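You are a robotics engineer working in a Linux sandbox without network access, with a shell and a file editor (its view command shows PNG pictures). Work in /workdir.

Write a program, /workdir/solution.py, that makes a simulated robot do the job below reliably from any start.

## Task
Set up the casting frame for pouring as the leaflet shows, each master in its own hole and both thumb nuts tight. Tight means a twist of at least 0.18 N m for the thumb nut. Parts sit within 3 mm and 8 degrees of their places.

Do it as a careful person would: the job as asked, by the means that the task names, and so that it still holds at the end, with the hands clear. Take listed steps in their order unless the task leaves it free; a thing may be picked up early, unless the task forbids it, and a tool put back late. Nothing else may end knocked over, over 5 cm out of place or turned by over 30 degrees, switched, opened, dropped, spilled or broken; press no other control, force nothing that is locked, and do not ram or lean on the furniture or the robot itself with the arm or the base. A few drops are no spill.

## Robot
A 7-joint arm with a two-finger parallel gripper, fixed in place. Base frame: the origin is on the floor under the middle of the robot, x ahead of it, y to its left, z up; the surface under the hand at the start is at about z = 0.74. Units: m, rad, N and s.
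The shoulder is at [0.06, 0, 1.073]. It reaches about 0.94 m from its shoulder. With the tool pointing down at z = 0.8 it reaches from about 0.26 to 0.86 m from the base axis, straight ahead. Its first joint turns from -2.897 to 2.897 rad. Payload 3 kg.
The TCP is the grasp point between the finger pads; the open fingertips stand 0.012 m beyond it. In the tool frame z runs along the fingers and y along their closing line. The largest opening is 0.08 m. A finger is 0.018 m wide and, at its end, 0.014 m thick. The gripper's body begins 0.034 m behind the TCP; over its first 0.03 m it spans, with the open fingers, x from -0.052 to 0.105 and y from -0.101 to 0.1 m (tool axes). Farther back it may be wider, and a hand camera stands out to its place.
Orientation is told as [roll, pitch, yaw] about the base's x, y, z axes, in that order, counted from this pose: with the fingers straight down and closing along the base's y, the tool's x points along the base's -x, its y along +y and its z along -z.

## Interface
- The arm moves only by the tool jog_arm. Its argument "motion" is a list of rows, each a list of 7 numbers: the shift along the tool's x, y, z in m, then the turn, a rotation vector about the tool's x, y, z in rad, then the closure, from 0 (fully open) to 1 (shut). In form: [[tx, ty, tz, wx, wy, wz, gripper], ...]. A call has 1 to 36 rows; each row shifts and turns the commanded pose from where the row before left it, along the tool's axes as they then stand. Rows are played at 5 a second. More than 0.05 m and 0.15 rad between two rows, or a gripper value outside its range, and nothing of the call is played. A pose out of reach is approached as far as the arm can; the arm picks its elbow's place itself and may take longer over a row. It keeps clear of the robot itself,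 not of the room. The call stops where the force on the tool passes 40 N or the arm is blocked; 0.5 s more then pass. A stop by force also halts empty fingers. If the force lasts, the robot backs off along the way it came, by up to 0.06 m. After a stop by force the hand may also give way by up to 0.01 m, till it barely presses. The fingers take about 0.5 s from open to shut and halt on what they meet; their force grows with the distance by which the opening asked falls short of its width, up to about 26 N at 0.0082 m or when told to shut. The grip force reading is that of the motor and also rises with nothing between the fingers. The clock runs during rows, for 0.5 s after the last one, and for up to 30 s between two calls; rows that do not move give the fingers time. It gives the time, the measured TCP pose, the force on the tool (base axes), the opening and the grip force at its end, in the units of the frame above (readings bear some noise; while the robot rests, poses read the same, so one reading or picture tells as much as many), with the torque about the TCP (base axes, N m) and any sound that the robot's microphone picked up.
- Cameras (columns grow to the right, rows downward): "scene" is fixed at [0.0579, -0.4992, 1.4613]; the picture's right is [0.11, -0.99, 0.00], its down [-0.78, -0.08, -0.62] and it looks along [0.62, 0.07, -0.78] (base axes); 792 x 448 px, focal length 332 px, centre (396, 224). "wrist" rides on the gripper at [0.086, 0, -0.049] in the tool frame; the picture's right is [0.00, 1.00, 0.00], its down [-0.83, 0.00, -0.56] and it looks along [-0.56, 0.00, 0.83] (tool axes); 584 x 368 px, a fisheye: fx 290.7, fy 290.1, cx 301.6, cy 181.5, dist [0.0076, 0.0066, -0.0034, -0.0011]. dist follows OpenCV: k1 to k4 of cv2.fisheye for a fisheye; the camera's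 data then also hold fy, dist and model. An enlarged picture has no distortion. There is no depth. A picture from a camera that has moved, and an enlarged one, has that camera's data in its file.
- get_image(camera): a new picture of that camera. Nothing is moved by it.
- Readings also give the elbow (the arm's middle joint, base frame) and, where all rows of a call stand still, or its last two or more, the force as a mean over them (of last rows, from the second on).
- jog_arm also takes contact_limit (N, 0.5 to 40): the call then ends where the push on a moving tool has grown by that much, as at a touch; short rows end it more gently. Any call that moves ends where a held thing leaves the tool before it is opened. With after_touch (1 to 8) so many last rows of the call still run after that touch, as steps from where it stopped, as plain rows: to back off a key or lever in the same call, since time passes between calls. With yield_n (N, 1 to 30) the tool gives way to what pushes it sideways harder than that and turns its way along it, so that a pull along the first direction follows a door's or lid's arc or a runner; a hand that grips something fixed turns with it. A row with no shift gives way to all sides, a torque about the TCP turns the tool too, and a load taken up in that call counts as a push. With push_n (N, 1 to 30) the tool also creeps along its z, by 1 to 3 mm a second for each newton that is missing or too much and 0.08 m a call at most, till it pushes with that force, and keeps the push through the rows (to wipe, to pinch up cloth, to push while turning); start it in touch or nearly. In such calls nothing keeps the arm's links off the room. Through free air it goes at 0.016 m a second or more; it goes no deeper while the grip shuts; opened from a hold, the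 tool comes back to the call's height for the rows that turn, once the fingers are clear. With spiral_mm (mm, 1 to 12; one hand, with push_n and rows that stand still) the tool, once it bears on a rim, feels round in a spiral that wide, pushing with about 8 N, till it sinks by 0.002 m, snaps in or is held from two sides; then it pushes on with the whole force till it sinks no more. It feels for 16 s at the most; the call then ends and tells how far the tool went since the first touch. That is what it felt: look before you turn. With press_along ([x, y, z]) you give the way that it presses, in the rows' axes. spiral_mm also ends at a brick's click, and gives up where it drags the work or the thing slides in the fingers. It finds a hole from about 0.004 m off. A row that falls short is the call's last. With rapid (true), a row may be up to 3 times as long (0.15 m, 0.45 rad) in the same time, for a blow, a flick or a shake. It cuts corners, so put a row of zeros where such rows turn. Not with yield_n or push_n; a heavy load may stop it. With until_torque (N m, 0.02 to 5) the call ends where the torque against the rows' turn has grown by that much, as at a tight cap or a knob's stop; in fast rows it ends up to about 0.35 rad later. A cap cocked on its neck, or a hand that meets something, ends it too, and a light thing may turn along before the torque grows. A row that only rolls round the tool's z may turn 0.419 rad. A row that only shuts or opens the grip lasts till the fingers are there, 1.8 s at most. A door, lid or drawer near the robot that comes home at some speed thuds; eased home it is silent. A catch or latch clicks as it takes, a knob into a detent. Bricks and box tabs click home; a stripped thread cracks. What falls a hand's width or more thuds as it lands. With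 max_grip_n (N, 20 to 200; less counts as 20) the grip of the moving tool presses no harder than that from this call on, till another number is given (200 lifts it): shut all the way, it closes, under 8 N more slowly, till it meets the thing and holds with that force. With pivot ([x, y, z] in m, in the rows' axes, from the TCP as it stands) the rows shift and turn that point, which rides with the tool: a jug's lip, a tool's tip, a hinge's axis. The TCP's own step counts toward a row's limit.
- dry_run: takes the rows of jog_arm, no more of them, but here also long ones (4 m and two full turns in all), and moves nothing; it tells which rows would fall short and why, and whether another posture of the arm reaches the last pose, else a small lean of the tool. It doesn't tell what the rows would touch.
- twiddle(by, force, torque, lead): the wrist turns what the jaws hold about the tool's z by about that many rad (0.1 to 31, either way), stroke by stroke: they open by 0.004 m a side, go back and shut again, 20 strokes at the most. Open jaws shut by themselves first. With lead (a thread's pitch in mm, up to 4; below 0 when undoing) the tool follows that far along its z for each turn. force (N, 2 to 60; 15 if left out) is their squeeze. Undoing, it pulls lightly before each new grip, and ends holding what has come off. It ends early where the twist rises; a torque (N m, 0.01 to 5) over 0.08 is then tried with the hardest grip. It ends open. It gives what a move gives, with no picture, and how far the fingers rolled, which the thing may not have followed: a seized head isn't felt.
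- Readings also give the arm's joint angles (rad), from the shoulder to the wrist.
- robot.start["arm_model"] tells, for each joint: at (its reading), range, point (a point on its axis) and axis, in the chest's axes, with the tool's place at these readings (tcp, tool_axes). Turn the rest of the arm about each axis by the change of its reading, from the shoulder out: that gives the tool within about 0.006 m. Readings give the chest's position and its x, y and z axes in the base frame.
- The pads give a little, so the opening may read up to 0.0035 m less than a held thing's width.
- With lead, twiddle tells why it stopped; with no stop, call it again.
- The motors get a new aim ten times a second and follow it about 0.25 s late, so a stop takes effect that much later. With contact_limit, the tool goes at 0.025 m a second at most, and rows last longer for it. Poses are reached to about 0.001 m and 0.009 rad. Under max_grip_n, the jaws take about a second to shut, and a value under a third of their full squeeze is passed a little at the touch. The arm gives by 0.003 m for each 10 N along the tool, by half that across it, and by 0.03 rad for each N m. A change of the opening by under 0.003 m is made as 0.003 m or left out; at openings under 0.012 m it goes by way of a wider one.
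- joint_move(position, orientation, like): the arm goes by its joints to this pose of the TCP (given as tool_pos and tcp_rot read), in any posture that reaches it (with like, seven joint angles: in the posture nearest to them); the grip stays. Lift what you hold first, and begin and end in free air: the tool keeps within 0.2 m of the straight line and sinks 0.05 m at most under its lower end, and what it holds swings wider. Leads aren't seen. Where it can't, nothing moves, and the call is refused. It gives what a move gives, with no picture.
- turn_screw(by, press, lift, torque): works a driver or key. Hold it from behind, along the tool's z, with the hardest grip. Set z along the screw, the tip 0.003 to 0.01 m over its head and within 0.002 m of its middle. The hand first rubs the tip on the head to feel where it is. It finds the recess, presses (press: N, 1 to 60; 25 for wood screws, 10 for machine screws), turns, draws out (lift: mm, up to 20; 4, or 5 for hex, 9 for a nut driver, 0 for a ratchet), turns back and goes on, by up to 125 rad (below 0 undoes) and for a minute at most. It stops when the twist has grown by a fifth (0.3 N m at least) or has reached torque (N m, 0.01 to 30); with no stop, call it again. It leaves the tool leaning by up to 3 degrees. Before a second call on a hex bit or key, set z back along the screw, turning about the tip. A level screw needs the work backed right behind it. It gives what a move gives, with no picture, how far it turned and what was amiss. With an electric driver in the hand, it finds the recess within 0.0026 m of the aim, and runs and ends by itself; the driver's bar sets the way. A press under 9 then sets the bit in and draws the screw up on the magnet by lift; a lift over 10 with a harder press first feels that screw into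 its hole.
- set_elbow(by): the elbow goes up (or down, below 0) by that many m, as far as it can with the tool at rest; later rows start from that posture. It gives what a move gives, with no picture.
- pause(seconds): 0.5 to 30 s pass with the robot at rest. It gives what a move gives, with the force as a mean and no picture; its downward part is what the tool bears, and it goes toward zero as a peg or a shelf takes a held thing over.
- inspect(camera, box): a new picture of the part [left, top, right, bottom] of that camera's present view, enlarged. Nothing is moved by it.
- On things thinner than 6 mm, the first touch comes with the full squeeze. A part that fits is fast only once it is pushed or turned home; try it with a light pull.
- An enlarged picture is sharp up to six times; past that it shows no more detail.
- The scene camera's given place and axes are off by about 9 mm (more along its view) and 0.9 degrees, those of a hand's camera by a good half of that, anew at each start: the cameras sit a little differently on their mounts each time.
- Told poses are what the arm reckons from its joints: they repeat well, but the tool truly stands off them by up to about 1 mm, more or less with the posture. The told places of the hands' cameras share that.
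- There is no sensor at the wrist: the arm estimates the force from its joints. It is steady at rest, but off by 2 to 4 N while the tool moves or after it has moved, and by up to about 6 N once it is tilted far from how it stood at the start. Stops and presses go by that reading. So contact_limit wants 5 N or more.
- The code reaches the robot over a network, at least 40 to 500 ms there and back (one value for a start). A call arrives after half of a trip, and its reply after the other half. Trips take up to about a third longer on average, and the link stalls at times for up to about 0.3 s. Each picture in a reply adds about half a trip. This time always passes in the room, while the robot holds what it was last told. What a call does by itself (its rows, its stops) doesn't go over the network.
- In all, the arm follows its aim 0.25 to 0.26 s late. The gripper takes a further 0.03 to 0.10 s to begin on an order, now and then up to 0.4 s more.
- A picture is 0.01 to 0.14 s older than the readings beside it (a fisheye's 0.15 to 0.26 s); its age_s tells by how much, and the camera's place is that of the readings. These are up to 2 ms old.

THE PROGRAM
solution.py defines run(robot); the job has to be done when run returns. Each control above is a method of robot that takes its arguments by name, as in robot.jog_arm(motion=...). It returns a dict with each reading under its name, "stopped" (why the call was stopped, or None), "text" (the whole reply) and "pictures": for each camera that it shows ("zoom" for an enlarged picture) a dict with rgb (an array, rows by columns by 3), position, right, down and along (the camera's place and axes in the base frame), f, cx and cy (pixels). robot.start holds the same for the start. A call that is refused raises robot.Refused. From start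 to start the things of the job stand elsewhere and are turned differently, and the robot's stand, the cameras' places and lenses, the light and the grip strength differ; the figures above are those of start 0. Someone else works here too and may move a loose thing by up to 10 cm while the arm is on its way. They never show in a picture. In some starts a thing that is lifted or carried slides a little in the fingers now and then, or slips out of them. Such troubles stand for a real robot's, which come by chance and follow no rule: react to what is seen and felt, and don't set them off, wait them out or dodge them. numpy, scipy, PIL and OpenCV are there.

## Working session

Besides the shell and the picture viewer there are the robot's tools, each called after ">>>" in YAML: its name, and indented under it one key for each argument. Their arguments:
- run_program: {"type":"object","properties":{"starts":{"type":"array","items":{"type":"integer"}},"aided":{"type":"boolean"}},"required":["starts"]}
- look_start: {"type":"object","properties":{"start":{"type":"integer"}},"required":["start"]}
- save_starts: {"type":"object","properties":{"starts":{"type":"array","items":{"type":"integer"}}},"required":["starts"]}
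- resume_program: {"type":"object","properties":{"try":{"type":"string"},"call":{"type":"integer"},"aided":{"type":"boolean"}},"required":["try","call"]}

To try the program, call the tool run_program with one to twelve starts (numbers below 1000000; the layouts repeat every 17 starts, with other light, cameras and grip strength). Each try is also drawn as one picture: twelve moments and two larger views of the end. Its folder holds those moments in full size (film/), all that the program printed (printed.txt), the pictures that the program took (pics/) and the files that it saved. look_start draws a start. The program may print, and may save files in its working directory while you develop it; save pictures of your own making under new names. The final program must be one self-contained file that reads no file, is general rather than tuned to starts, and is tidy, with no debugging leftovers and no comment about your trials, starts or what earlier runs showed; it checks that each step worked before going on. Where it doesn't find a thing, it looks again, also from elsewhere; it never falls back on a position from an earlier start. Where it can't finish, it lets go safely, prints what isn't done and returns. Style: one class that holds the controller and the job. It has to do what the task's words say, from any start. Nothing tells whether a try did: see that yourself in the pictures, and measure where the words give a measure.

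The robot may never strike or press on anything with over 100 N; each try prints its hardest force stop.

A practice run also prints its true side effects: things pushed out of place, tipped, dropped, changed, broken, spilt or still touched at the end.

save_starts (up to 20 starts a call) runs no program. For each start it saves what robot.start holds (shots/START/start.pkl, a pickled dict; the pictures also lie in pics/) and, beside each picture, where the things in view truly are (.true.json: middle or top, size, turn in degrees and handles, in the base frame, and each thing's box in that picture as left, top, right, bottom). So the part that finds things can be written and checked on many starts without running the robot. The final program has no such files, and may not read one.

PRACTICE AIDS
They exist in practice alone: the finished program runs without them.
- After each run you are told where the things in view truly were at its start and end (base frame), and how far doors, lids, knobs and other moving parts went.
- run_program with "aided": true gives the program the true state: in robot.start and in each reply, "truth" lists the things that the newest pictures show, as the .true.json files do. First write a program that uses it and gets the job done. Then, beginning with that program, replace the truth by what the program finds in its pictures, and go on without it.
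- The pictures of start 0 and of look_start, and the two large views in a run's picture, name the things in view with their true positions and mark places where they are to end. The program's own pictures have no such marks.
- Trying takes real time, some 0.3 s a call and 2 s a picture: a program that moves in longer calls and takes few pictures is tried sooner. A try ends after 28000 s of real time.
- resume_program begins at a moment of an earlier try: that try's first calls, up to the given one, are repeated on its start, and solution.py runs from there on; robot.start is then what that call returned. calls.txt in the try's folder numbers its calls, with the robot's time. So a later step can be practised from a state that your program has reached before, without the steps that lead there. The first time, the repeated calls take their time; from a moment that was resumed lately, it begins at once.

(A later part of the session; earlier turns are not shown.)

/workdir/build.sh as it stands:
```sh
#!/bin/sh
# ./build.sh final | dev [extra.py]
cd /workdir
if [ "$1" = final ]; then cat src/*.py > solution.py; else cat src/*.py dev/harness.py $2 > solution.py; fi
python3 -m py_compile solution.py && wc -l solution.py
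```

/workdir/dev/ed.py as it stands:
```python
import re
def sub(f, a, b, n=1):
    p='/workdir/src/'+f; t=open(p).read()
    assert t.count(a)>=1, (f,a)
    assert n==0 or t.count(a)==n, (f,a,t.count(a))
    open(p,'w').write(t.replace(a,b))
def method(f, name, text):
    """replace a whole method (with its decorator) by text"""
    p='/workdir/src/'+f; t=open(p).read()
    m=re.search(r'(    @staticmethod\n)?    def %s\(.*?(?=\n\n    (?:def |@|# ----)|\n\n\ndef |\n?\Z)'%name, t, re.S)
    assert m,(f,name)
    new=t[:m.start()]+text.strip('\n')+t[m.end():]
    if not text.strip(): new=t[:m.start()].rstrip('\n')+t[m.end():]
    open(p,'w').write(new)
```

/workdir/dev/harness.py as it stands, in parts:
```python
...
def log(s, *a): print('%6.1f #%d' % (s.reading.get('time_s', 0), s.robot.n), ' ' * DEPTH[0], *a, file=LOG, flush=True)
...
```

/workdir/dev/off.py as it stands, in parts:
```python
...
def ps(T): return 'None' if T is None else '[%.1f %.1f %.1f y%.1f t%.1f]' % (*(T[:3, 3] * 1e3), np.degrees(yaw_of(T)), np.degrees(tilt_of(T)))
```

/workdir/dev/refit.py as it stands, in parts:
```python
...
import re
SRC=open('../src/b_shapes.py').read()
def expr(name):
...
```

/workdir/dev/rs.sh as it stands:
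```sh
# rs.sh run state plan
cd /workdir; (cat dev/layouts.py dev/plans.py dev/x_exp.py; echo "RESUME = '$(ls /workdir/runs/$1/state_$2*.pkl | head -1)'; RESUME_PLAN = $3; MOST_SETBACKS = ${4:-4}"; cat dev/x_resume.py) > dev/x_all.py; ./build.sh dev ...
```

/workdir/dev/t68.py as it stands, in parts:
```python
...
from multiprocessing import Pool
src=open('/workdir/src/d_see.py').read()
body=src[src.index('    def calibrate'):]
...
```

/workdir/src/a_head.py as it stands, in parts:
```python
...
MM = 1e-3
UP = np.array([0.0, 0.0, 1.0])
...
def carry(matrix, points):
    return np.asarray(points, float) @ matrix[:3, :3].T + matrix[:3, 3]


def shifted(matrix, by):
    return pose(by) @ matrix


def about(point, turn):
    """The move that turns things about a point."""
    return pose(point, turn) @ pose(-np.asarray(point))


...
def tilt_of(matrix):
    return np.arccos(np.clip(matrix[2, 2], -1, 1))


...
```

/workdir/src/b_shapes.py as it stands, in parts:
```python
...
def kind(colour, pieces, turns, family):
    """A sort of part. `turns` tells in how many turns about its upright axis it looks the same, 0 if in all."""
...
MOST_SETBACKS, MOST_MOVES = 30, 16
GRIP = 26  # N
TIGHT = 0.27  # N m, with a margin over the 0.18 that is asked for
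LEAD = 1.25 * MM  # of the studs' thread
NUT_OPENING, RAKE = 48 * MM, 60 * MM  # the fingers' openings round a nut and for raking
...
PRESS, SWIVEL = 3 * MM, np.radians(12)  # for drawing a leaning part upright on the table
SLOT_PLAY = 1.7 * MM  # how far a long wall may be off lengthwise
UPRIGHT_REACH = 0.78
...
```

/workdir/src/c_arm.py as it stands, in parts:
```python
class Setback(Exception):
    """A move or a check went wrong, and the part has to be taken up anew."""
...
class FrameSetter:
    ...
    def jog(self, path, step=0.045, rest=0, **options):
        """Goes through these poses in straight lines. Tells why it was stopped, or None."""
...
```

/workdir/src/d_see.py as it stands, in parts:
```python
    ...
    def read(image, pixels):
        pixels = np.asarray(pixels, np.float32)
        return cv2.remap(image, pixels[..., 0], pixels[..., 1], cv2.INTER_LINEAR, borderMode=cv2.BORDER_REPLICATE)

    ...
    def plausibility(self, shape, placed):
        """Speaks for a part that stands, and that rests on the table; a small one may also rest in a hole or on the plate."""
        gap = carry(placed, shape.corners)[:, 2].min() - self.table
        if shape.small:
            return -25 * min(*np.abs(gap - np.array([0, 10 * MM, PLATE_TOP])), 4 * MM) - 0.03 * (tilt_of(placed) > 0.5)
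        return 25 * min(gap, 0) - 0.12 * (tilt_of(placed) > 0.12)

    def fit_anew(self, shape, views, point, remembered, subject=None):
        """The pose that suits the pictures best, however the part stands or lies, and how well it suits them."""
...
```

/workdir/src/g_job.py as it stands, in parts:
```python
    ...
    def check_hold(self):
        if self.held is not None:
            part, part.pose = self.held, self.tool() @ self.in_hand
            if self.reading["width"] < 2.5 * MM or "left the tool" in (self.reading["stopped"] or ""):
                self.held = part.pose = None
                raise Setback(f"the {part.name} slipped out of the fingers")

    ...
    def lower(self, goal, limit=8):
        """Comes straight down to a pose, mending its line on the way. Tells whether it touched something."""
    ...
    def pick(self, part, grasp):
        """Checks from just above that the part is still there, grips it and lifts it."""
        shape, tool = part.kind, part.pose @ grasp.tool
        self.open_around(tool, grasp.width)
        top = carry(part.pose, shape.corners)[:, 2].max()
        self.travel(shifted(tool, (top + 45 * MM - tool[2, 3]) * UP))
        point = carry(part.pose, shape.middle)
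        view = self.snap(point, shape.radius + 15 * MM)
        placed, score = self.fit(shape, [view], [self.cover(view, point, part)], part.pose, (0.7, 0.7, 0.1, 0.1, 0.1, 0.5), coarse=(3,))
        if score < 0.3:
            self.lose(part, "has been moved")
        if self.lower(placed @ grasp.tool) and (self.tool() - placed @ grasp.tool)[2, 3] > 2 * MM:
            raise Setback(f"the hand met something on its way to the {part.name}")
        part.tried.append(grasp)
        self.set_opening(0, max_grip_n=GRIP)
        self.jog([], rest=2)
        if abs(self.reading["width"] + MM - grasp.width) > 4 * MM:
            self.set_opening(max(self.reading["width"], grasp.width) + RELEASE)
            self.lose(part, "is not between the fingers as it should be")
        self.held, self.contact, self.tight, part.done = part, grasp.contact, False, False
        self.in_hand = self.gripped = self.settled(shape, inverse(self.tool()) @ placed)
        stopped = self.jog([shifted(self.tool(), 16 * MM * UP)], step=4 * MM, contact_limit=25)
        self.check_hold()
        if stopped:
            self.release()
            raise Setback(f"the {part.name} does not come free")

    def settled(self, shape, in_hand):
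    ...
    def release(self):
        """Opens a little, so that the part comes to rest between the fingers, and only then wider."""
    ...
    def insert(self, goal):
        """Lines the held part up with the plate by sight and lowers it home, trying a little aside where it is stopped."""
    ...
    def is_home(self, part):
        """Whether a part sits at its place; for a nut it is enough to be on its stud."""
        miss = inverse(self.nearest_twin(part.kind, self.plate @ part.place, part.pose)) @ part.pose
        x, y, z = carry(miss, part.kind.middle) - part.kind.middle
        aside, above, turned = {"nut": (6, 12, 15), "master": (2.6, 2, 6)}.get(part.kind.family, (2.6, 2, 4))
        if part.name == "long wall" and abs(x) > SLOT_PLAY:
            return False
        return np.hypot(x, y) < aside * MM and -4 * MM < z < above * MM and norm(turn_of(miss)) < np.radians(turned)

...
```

```bash
cd /workdir; python3 - <<'E'
import glob,re
for f in sorted(glob.glob('runs/0[23][0-9]_*/log.txt')):
    L=open(f).read().split('\n'); out=[]; flag=False
    cur=None
    for i,l in enumerate(L):
        m=re.search(r'===== (.*) move (\d+) (\d+)',l)
        if m: cur=m.group(1); ins=prev_ins if 'prev_ins' in dir() else None; first=True; continue
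        m=re.search(r' insert \[(\S+) (\S+) (\S+) y(\S+) t(\S+)\]',l)
        if m and cur=='short wall': out.append('S%s'%m.group(3))
        m=re.search(r'fit_anew v\d+ \[(\S+) (\S+) (\S+) y(\S+) t(\S+)\]',l)
        if m and cur=='long wall' and 747.8<float(m.group(3))<752:
            t=float(m.group(5)); out.append('L%.1f'%t); flag|=1.5<t<20
    if flag: print(f[5:-8],' '.join(out))
E
```

```text
020_start203 L5.5 L0.6 L0.6 S0.2 S1.0 L14.7 L1.4 L2.1 L0.5 L16.4 L0.8 L0.8
021_start9 L8.2 S1.9 S0.1
022_start5 L5.9
027_start1010 L5.4 L0.6 L0.4 S36.2 S35.8 S-0.0
032_start1033 L0.3 L0.3 S33.8 L0.5 L4.8 L5.2 L0.2 S-0.1 S-0.2
032_start1034 L0.2 L0.1 S30.3 L6.0 L6.0 L0.1 L0.0 S-0.3 S-0.2
035_start1058 L0.3 L5.0 L0.3 S0.7 S0.8
038_start1065 L3.5 L0.3 S36.4 L5.6 L5.4 L6.6 L0.4 L0.4 S0.5 S0.1
038_start1070 L5.0 L5.3 L0.1 L0.1 S0.4 S0.4
```

```bash
cd /workdir && python3 - <<'E'
import sys; sys.path.insert(0,'/workdir/dev')
from ed import *
sub('b_shapes.py','SLOT_PLAY = 1.7 * MM  # how far a long wall may be off lengthwise','SLOT_PLAY, SLOT_LEAN = 1.7 * MM, np.radians(2.5)  # how far a long wall may be off lengthwise, and lean, for the short walls to go in')
sub('g_job.py','if part.name == "long wall" and abs(x) > SLOT_PLAY:','if part.name == "long wall" and (abs(x) > SLOT_PLAY or tilt_of(miss) > SLOT_LEAN):')
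E
cut -c1-200 runs/038_start1072/log.txt | awk '$1>1090 && $1<1470' | grep -v " lower False\|empty_hand\|is_home True\|fit_plate\| fit v" | head -70
```

```text
1097.0 #557  review []
1097.0 #557  ===== long wall move 0 8 real 1025
1108.7 #563  fit_anew v172 [680.0 181.3 746.6 y95.6 t0.8] 0.85
1108.7 #563  plan_placing at [ 9.  0. 68.] pitch 0 w 6.0 goal [679.3 -102.9 748.6 y80.9 t0.0]
1127.7 #573  pick width 5.6 force [1.4, 1.6, -1.3] [ 9.  -0.  67.5] [-0.   0.3  0. ]
1131.4 #575  measure_held [ 8.6  0.  67.6] [ 0.   0.1 -0. ]
1139.0 #581  measure_held [ 8.6  0.1 67.6] [-0.   0.1 -0. ]
1146.7 #585       ! jog_arm stopped in row 15: the force on the tool changed by as much  force: [3.0, -1.4, -1.2] wrist_torque: [0.21, 0.24, -0.01] width: 0.0056
1146.7 #585  insert [-0.0 -0.5 1.0 y-0.1 t0.1]
1152.7 #589  ===== long wall move 1 8 real 1098
1162.9 #595  fit_anew v180 [679.0 -103.0 749.7 y-99.2 t0.5] 0.89
1162.9 #595  ===== long wall move 0 9 real 1112
1174.1 #601  fit_anew v183 [727.5 186.4 746.3 y95.7 t0.3] 0.90
1174.1 #601  plan_placing at [-9.  0. 72.] pitch 0 w 6.0 goal [589.4 -88.1 748.6 y80.8 t0.0]
1189.4 #611  pick width 5.6 force [1.0, 0.6, -3.1] [-9.  -0.  71.8] [-0.  -0.3 -0. ]
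1193.9 #613  measure_held [-9.1  0.1 71.8] [-0.  -0.4 -0. ]
1201.5 #619  measure_held [-9.1  0.  71.8] [-0.  -0.2 -0. ]
1208.4 #623       ! jog_arm stopped in row 13: the force on the tool changed by as much  force: [-0.2, -0.3, 0.3] wrist_torque: [-0.15, -0.12, -0.08] width: 0.0056
1208.4 #623  insert [-0.3 -0.3 0.7 y-0.0 t0.1]
1214.4 #627  ===== long wall move 1 9 real 1173
1224.3 #633  fit_anew v191 [589.8 -88.8 749.4 y-99.2 t0.3] 0.89
1224.3 #633  ===== review
1234.1 #639  review []
1234.1 #639  ===== short wall move 0 10 real 1191
1245.8 #645  fit_anew v197 [631.9 176.6 746.0 y95.7 t0.4] 0.96
1245.8 #645  plan_placing at [18.  0. 72.] pitch 0 w 6.0 goal [621.7 -174.2 748.6 y-9.1 t0.0]
1264.2 #655  pick width 5.3 force [0.7, 0.6, -2.6] [17.6  0.  72.7] [ 0.  -0.4 -0. ]
1266.2 #656       ! jog_arm stopped in row 7: the held thing left the tool; the commande force: [-0.1, 0.8, -0.9] wrist_torque: [-0.26, -0.03, 0.02] width: 0.0 heard: thud
1266.2 #656  SETBACK in travel the short wall slipped out of the fingers
1306.3 #684  spot_parts v201 missing [] tilted ['short wall[662.5 143.1 763.5 y-85.7 t90.4]', 'thumb nut[454.5 19.5 744.0 y17.1 t20.5]']
1306.3 #684  ===== review
1327.7 #690  review []
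1327.7 #690  ===== short wall move 1 10 real 1278
1339.4 #696  fit_anew v217 [585.1 172.1 745.8 y95.6 t7.4] 0.86
1348.8 #702  fit_anew v220 [662.2 143.8 762.6 y-85.6 t89.6] 0.82
1348.8 #702  plan_parking short wall None
1348.8 #702  plan_placing at [-18.   0.  72.] pitch 0 w 6.0 goal [621.7 -174.4 748.6 y-9.1 t0.0]
1365.4 #712  pick width 5.6 force [2.8, 1.4, -11.1] [-18.4  -0.   71.7] [-0.  -0.1  0. ]
1367.0 #713       ! jog_arm stopped in row 5: the held thing left the tool; the commande force: [-0.8, 1.2, -0.5] wrist_torque: [-0.18, -0.1, -0.12] width: 0.0
1367.0 #713  SETBACK in travel the short wall slipped out of the fingers
1407.1 #741  spot_parts v224 missing [] tilted ['short wall[546.8 129.4 762.4 y91.9 t90.1]', 'short wall[504.9 170.7 764.7 y84.7 t81.4]', 'thumb nut[453.3 19.0 744.3 y-16.7 t18.9]']
1407.1 #741  ===== review
1433.8 #747  review []
1433.8 #747  ===== short wall move 2 10 real 1390
1444.9 #753  fit_anew v240 [546.9 130.0 763.3 y91.8 t90.3] 0.82
1444.9 #753  plan_parking short wall None
1453.7 #757       ! joint_move  force: [1.6, 0.5, -0.3] wrist_torque: [-0.07, 0.23, -0.09] width: 0.0795 joint angles: [0.216, 0.031, 0.082, 2.356, -0.122, 0.812, -0.953]
1453.7 #757  change_posture 
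1462.8 #763  fit_anew v243 [505.4 171.3 763.2 y85.2 t82.1] 0.88
1462.8 #763  plan_parking short wall at [-15.   10.4  36. ] pitch 90 w 72.0 goal [356.0 370.0 800.8 y0.0 t90.0]
```

View /workdir/runs/038_start1072/film.png

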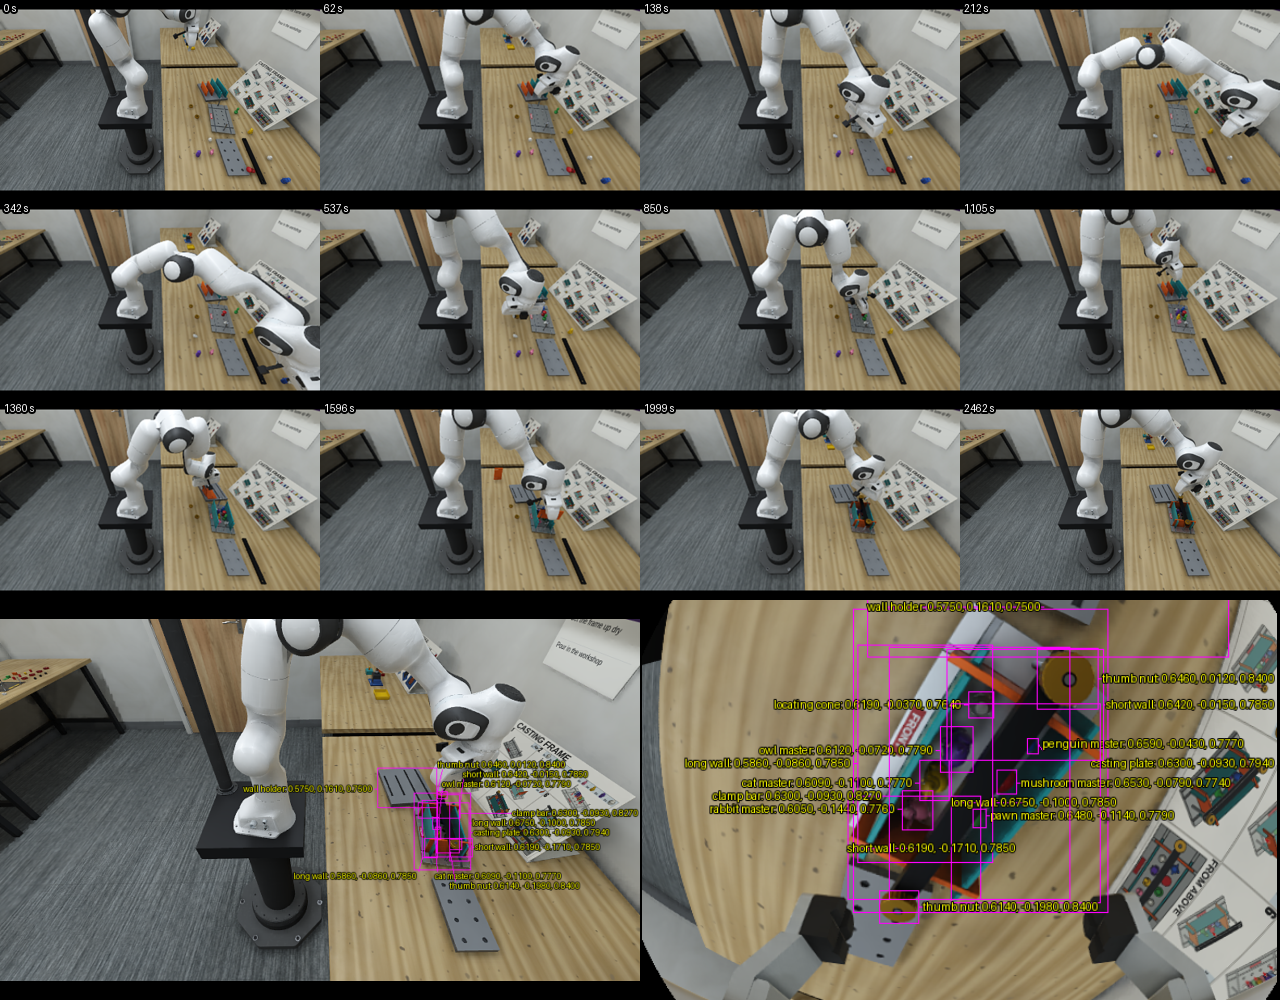

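```bash
cd /workdir; python3 - <<'E'
import glob,re,numpy as np
rows=[]
for f in sorted(glob.glob('runs/0[123][0-9]_*/log.txt')):
    cur=None;t=None
    for l in open(f):
        m=re.search(r'===== (.*) move',l)
        if m: cur=m.group(1)
        m=re.search(r'fit_anew v\d+ \[(\S+) (\S+) (\S+) y(\S+) t(\S+)\]',l)
        if m: t=float(m.group(5)); z=float(m.group(3))
        m=re.search(r'pick width (\S+) force \[(\S+), (\S+), (\S+)\]',l)
        if m: rows.append((f[5:-8],l[:12],cur,float(m.group(1)),t,z,[float(m.group(i)) for i in (2,3,4)]))
fz=np.array([r[-1][2] for r in rows]); print(len(rows),np.percentile(fz,[0,0.5,1,5,50,95,99,100]))
for r in rows:
    if r[-1][2]<-5 or np.hypot(*r[-1][:2])>6.5 or (r[3]<7 and 2<r[4]<30): print(r)
E
grep -l "come free" runs/*/log.txt; grep -n "def pick" -B2 -A6 dev/harness.py | head -30
```

```text
945 [-11.1    -4.7    -4.256  -3.1    -1.      1.5     2.456   3.   ]
('020_start203', ' 882.3 #452 ', 'long wall', 5.5, 5.5, 749.3, [-2.1, 0.0, -1.4])
('021_start5', '1796.8 #728 ', 'short wall', 4.8, 9.5, 760.1, [-0.7, 0.9, -1.1])
('021_start5', '1982.2 #804 ', 'short wall', 5.4, 5.8, 748.9, [-0.4, -0.3, -1.3])
('021_start5', '2056.7 #841 ', 'short wall', 5.4, 3.6, 746.3, [-0.8, 1.3, -1.4])
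('021_start9', ' 201.4 #98  ', 'long wall', 5.8, 8.2, 751.9, [0.8, 0.1, -1.8])
('022_start5', ' 637.5 #267 ', 'long wall', 5.1, 5.9, 749.3, [-0.1, 2.4, -2.1])
('023_start3', '1484.3 #678 ', 'long wall', 5.7, 5.2, 740.2, [0.1, -0.6, -0.8])
('027_start1010', '2338.0 #1221', 'long wall', 5.6, 5.4, 748.6, [-1.9, 0.2, -1.5])
('027_start1010', '2460.8 #1303', 'short wall', 5.3, 3.4, 745.9, [-1.4, 1.1, -0.1])
('029_start1005', '1084.5 #677 ', 'short wall', 6.3, 12.9, 749.2, [1.0, -0.7, -1.1])
('031_start1028', ' 282.4 #144 ', 'penguin', 24.8, 0.0, 738.9, [0.3, -1.5, -5.1])
('031_start1028', ' 827.3 #437 ', 'rabbit', 24.0, 99.1, 751.2, [1.7, -0.7, -5.1])
('031_start1028', '1361.0 #748 ', 'clamp bar', 19.6, 0.0, 738.7, [1.5, -2.1, -6.3])
('032_start1032', ' 774.2 #463 ', 'long wall', 5.5, 4.5, 745.9, [0.7, 1.6, -1.3])
('032_start1033', '1112.3 #648 ', 'long wall', 5.7, 3.8, 781.4, [0.4, 0.8, -1.1])
('032_start1033', '1161.1 #675 ', 'long wall', 5.7, 5.2, 748.9, [-0.7, -0.1, -0.1])
('032_start1034', '1086.0 #629 ', 'long wall', 5.6, 6.5, 779.0, [0.6, -0.2, -1.1])
('032_start1034', '1133.5 #656 ', 'long wall', 5.6, 6.0, 748.8, [0.5, 0.2, -2.5])
('035_start1058', ' 886.0 #522 ', 'long wall', 5.6, 5.0, 748.7, [1.8, 2.0, -0.6])
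('038_start1065', ' 906.5 #556 ', 'long wall', 5.5, 5.6, 749.9, [0.6, 0.5, -0.3])
('038_start1065', ' 982.6 #607 ', 'long wall', 5.5, 5.4, 749.9, [-0.2, 2.3, 0.7])
('038_start1065', '1027.8 #639 ', 'long wall', 5.7, 6.6, 750.5, [-0.5, -0.7, 2.5])
('038_start1066', ' 986.1 #549 ', 'short wall', 5.4, 7.3, 752.3, [0.8, 0.7, -2.8])
('038_start1070', ' 937.0 #439 ', 'long wall', 5.8, 5.0, 749.1, [0.1, -3.4, 2.1])
('038_start1070', ' 996.5 #471 ', 'long wall', 5.8, 5.3, 749.8, [0.2, -1.1, 2.2])
('038_start1072', '1365.4 #712 ', 'short wall', 5.6, 89.6, 762.6, [2.8, 1.4, -11.1])
('038_start1074', '1005.7 #557 ', 'short wall', 5.6, 4.1, 748.3, [0.4, -2.2, -0.8])
runs/020_start200/log.txt
```

```bash
cd /workdir && python3 - <<'E'
import sys; sys.path.insert(0,'/workdir/dev')
from ed import *
sub('g_job.py','''        stopped = self.jog([shifted(self.tool(), 16 * MM * UP)], step=4 * MM, contact_limit=25)
        self.check_hold()
        if stopped:
            self.release()
            raise Setback(f"the {part.name} does not come free")
''','''        self.lift()

    def lift(self):
        """Lifts the held part out of its seat. A wall that leans is first set upright, as it may jam in its slot and take that along."""
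        part, tool = self.held, self.tool()
        placed = tool @ self.in_hand
        standing_wall = part.kind.family == "wall" and tilt_of(placed) < 0.2
        freed = about(placed[:3, 3], -np.arcsin(placed[2, 1]) * standing_wall * placed[:3, 0]) @ tool
        stopped = self.jog([shifted(freed, height * MM * UP) for height in (1, 16)], step=4 * MM, contact_limit=25)
        self.check_hold()
        if stopped or standing_wall and self.reading["force"][2] < -WALL_LOAD:
            self.lower(freed)
            self.release()
            raise Setback(f"the {part.name} does not come free")
''')
sub('b_shapes.py','GRIP = 26  # N\n','GRIP = 26  # N\nWALL_LOAD = 7  # N, more than a wall weighs, with the error of the reading\n')
E
awk 'length>140' src/*.py; ls runs/038_start1072 | grep "state_06[89]\|state_07"; sh dev/rs.sh 038_start1072 0690_advance "dict(skip=('nut','bar'),tighten=False)" 4
```

```text
state_0684_review.pkl
state_0690_advance.pkl
state_0702_plan_placing.pkl
state_0713_empty_hand.pkl
state_0741_review.pkl
state_0747_advance.pkl
state_0753_plan_placing.pkl
state_0784_advance.pkl
state_0790_plan_placing.pkl
2151 solution.py
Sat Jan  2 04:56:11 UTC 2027
```

>>> resume_program:
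  try: "038_start1072"
  call: 690

```text
start 1072: the program ran to its end; ended at 1577 s after 128 calls; force stops 0; side effects: none; picture: runs/039_start1072/film.png
truly, at the start (base frame, m): casting plate middle [0.633, -0.095, 0.794], turned -99.0 degrees; locating cone middle [0.805, -0.371, 0.754], turned 82.0 degrees; owl master middle [0.424, -0.35, 0.77], turned -140.0 degrees; cat master middle [0.779, -0.215, 0.768], turned -67.0 degrees; rabbit master middle [0.502, -0.34, 0.767], turned 150.0 degrees; penguin master middle [0.806, -0.48, 0.767], turned -4.0 degrees; mushroom master middle [0.672, -0.432, 0.759], turned 54.0 degrees; pawn master middle [0.759, -0.052, 0.769], turned 38.0 degrees; locating cone middle [0.517, -0.26, 0.754], turned 29.0 degrees; long wall middle [0.678, 0.182, 0.782], turned -84.0 degrees; short wall middle [0.583, 0.172, 0.782], turned -84.0 degrees; long wall middle [0.726, 0.187, 0.782], turned -84.0 degrees; short wall middle [0.631, 0.177, 0.782], turned -84.0 degrees; clamp bar middle [0.717, -0.371, 0.746], turned -94.0 degrees; thumb nut middle [0.477, -0.083, 0.747], turned 176.0 degrees; thumb nut middle [0.454, 0.017, 0.747], turned -88.0 degrees
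truly, at the end (base frame, m): casting plate middle [0.633, -0.095, 0.794], turned -99.0 degrees; owl master middle [0.615, -0.074, 0.779], turned -98.0 degrees; cat master middle [0.611, -0.112, 0.777], turned -100.0 degrees; penguin master middle [0.662, -0.045, 0.777], turned -98.0 degrees; mushroom master middle [0.656, -0.081, 0.774], turned -96.0 degrees; pawn master middle [0.65, -0.116, 0.779], turned 84.0 degrees; locating cone middle [0.622, -0.039, 0.764], turned -96.0 degrees; long wall middle [0.678, -0.103, 0.785], turned -99.0 degrees; short wall middle [0.621, -0.174, 0.785], turned 171.0 degrees; long wall middle [0.589, -0.089, 0.785], turned -99.0 degrees; short wall middle [0.404, 0.355, 0.801], turned 89.0 degrees; clamp bar middle [0.717, -0.371, 0.746], turned -94.0 degrees; thumb nut middle [0.477, -0.083, 0.747], turned 176.0 degrees; thumb nut middle [0.454, 0.017, 0.747], turned -88.0 degrees; wall holder middle [0.607, 0.175, 0.75], turned -84.0 degrees
Stopped, since the time for this trial is up. Not done: placing the short wall, placing the clamp bar, placing the thumb nut, placing the thumb nut, tightening the nuts.
```

```bash
cd /workdir && cut -c1-220 runs/039_start1072/log.txt | grep -v " lower False\|empty_hand\|is_home True\|fit_plate\| fit v" | head -60; grep -n "time for this" -B5 -A2 dev/*.py | head -30
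```

```text
1327.9 #690  ===== short wall move 0 10 real 782
1338.5 #696  fit_anew v1 [574.3 171.3 831.3 y95.6 t172.7] 0.89
1338.5 #696  plan_parking short wall None
1359.2 #705  rake [597.6 173.5 806.8 y5.6 t0.0] pull [-56.7  -5.6   0. ] force [0.5, 1.4, -2.0]
1401.8 #733  spot_parts v4 missing [] tilted ['short wall[539.1 166.9 745.5 y95.6 t8.0]', 'short wall[617.1 139.2 763.0 y-84.8 t89.9]', 'thumb nut[452.8 19.3 744.4 y31.8 t22.6]']
1401.8 #733  ===== review
1421.2 #739  review []
1421.2 #739  ===== short wall move 1 10 real 858
1433.1 #745  fit_anew v20 [538.6 167.7 746.0 y95.6 t7.6] 0.88
1442.6 #751  fit_anew v23 [617.0 139.5 762.9 y-85.3 t89.8] 0.81
1442.6 #751  plan_parking short wall None
1442.6 #751  plan_placing at [-18.   0.  72.] pitch 0 w 6.0 goal [621.6 -174.4 748.6 y-9.1 t0.0]
1459.5 #761  pick width 5.3 force [1.4, 0.9, -1.9] [-18.1  -0.   72.8] [-0.  -0.2 -0. ]
1464.5 #763  measure_held [-17.9   0.1  72.9] [ 0.1 -0.1 -0.2]
1469.9 #768  measure_held [-17.8   0.1  72.9] [ 0.1 -0.  -0.1]
1488.6 #773       ! jog_arm stopped in row 30: the force on the tool changed by as much  force: [-1.3, -0.3, 0.4] wrist_torque: [-0.04, -0.19, -0.06] width: 0.0053
1488.6 #773  insert [0.7 -0.7 0.3 y-0.1 t0.6]
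1494.5 #777  ===== short wall move 2 10 real 946
1505.1 #783  fit_anew v31 [621.6 -177.0 748.5 y-9.1 t1.8] 0.91
1505.1 #783  ===== short wall move 0 11 real 955
1519.8 #789       ! joint_move  force: [1.0, 0.2, -1.3] wrist_torque: [-0.18, 0.1, -0.07] width: 0.065 joint angles: [0.241, -0.162, 0.016, 2.695, 0.003, 0.356, -0.007]
1519.8 #789  change_posture 
1525.6 #793  fit_anew v34 [616.1 140.1 762.6 y-84.8 t89.4] 0.90
1525.6 #793  plan_parking short wall at [-15.   10.4  36. ] pitch 90 w 72.0 goal [368.0 354.0 800.8 y0.0 t90.0]
1547.0 #803  pick width 70.9 force [0.3, 0.9, -3.3] [-15.2  36.   10.2] [90. -0.  0.]
1557.9 #806  measure_held [-15.1  36.1  10.6] [90.1  0.1 -0.1]
1566.5 #811       ! jog_arm stopped in row 9: the force on the tool changed by as much a force: [2.1, 3.3, 1.1] wrist_torque: [-0.08, -0.06, -0.1] width: 0.0709
1573.1 #815  set_down 
1573.1 #815  ===== stand_clear
1576.5 #818  stand_clear long wall [-0.1 -0.5 0.6 y-0.1 t0.2] long wall [-0.1 0.5 0.7 y0.0 t0.2] short wall [1.1 -2.3 -0.1 y0.1 t1.8]
1576.5 #818  END real 1004
dev/harness.py-26-def wrap_method(name, show):
dev/harness.py-27-    base = getattr(FrameSetter, name)
dev/harness.py-28-    def wrapped(s, *a, **k):
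dev/harness.py-29-        if name in ('advance', 'empty_hand', 'plan_placing', 'tighten_nuts', 'review'): pickle.dump({**state(s), 'bare': s.bare, 'raised': s.raised}, open(f'state_{s.robot.n:04d}_{name}.pkl', 'wb'))
dev/harness.py-30-        if name in ('tighten_nuts', 'review', 'stand_clear'): log(s, '=====', name)
dev/harness.py:31:        if name in ('advance', 'twist_nut') and time.time() - T0 > BUDGET: raise Unfinished('the time for this trial is up')
dev/harness.py-32-        if name == 'advance': log(s, '=====', a[0].name, 'move', a[0].moves, [p is a[0] for p in s.parts].index(True), 'real %.0f' % (time.time() - T0))
dev/harness.py-33-        try: r = base(s, *a, **k)
```

```bash
cd /workdir && python3 - <<'E'
import sys; sys.path.insert(0,'/workdir/dev')
from ed import *
sub('d_see.py','''        """Speaks for a part that stands, and that rests on the table; a small one may also rest in a hole or on the plate."""''','''        """Speaks for a part that stands the right way up and rests on the table; a small one may also rest in a hole or on the plate."""''')
sub('d_see.py','return 25 * min(gap, 0) - 0.12 * (tilt_of(placed) > 0.12)','return 25 * min(gap, 0) - 0.12 * (tilt_of(placed) > 0.12) - 0.15 * (tilt_of(placed) > 2.6)')
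E
awk 'length>140' src/*.py; cd dev; cat > t133.py <<'E'
from off import *
s,v=L('039_start1072',3); vs=[L('039_start1072',n)[1] for n in (1,2,3)]
p=s.parts[10]; print(ps(p.pose))
T,sc=s.fit_anew(p.kind,vs,carry(p.pose,p.kind.middle),[p.pose],p); print(ps(T),sc)
E
python3 t133.py
```

```text
[582.7 171.1 744.1 y95.6 t5.1]
[585.4 172.4 745.8 y95.6 t7.6] 0.8610662716557612
```

```bash
cd /workdir && cp -r src bak/c14_2 && ./build.sh dev && grep -n "BUDGET =" dev/harness.py; df -h /workdir | tail -1
```

```text
2092 solution.py
84:BUDGET = 4500
/dev/vda        252G   17G   65G  21% /
```

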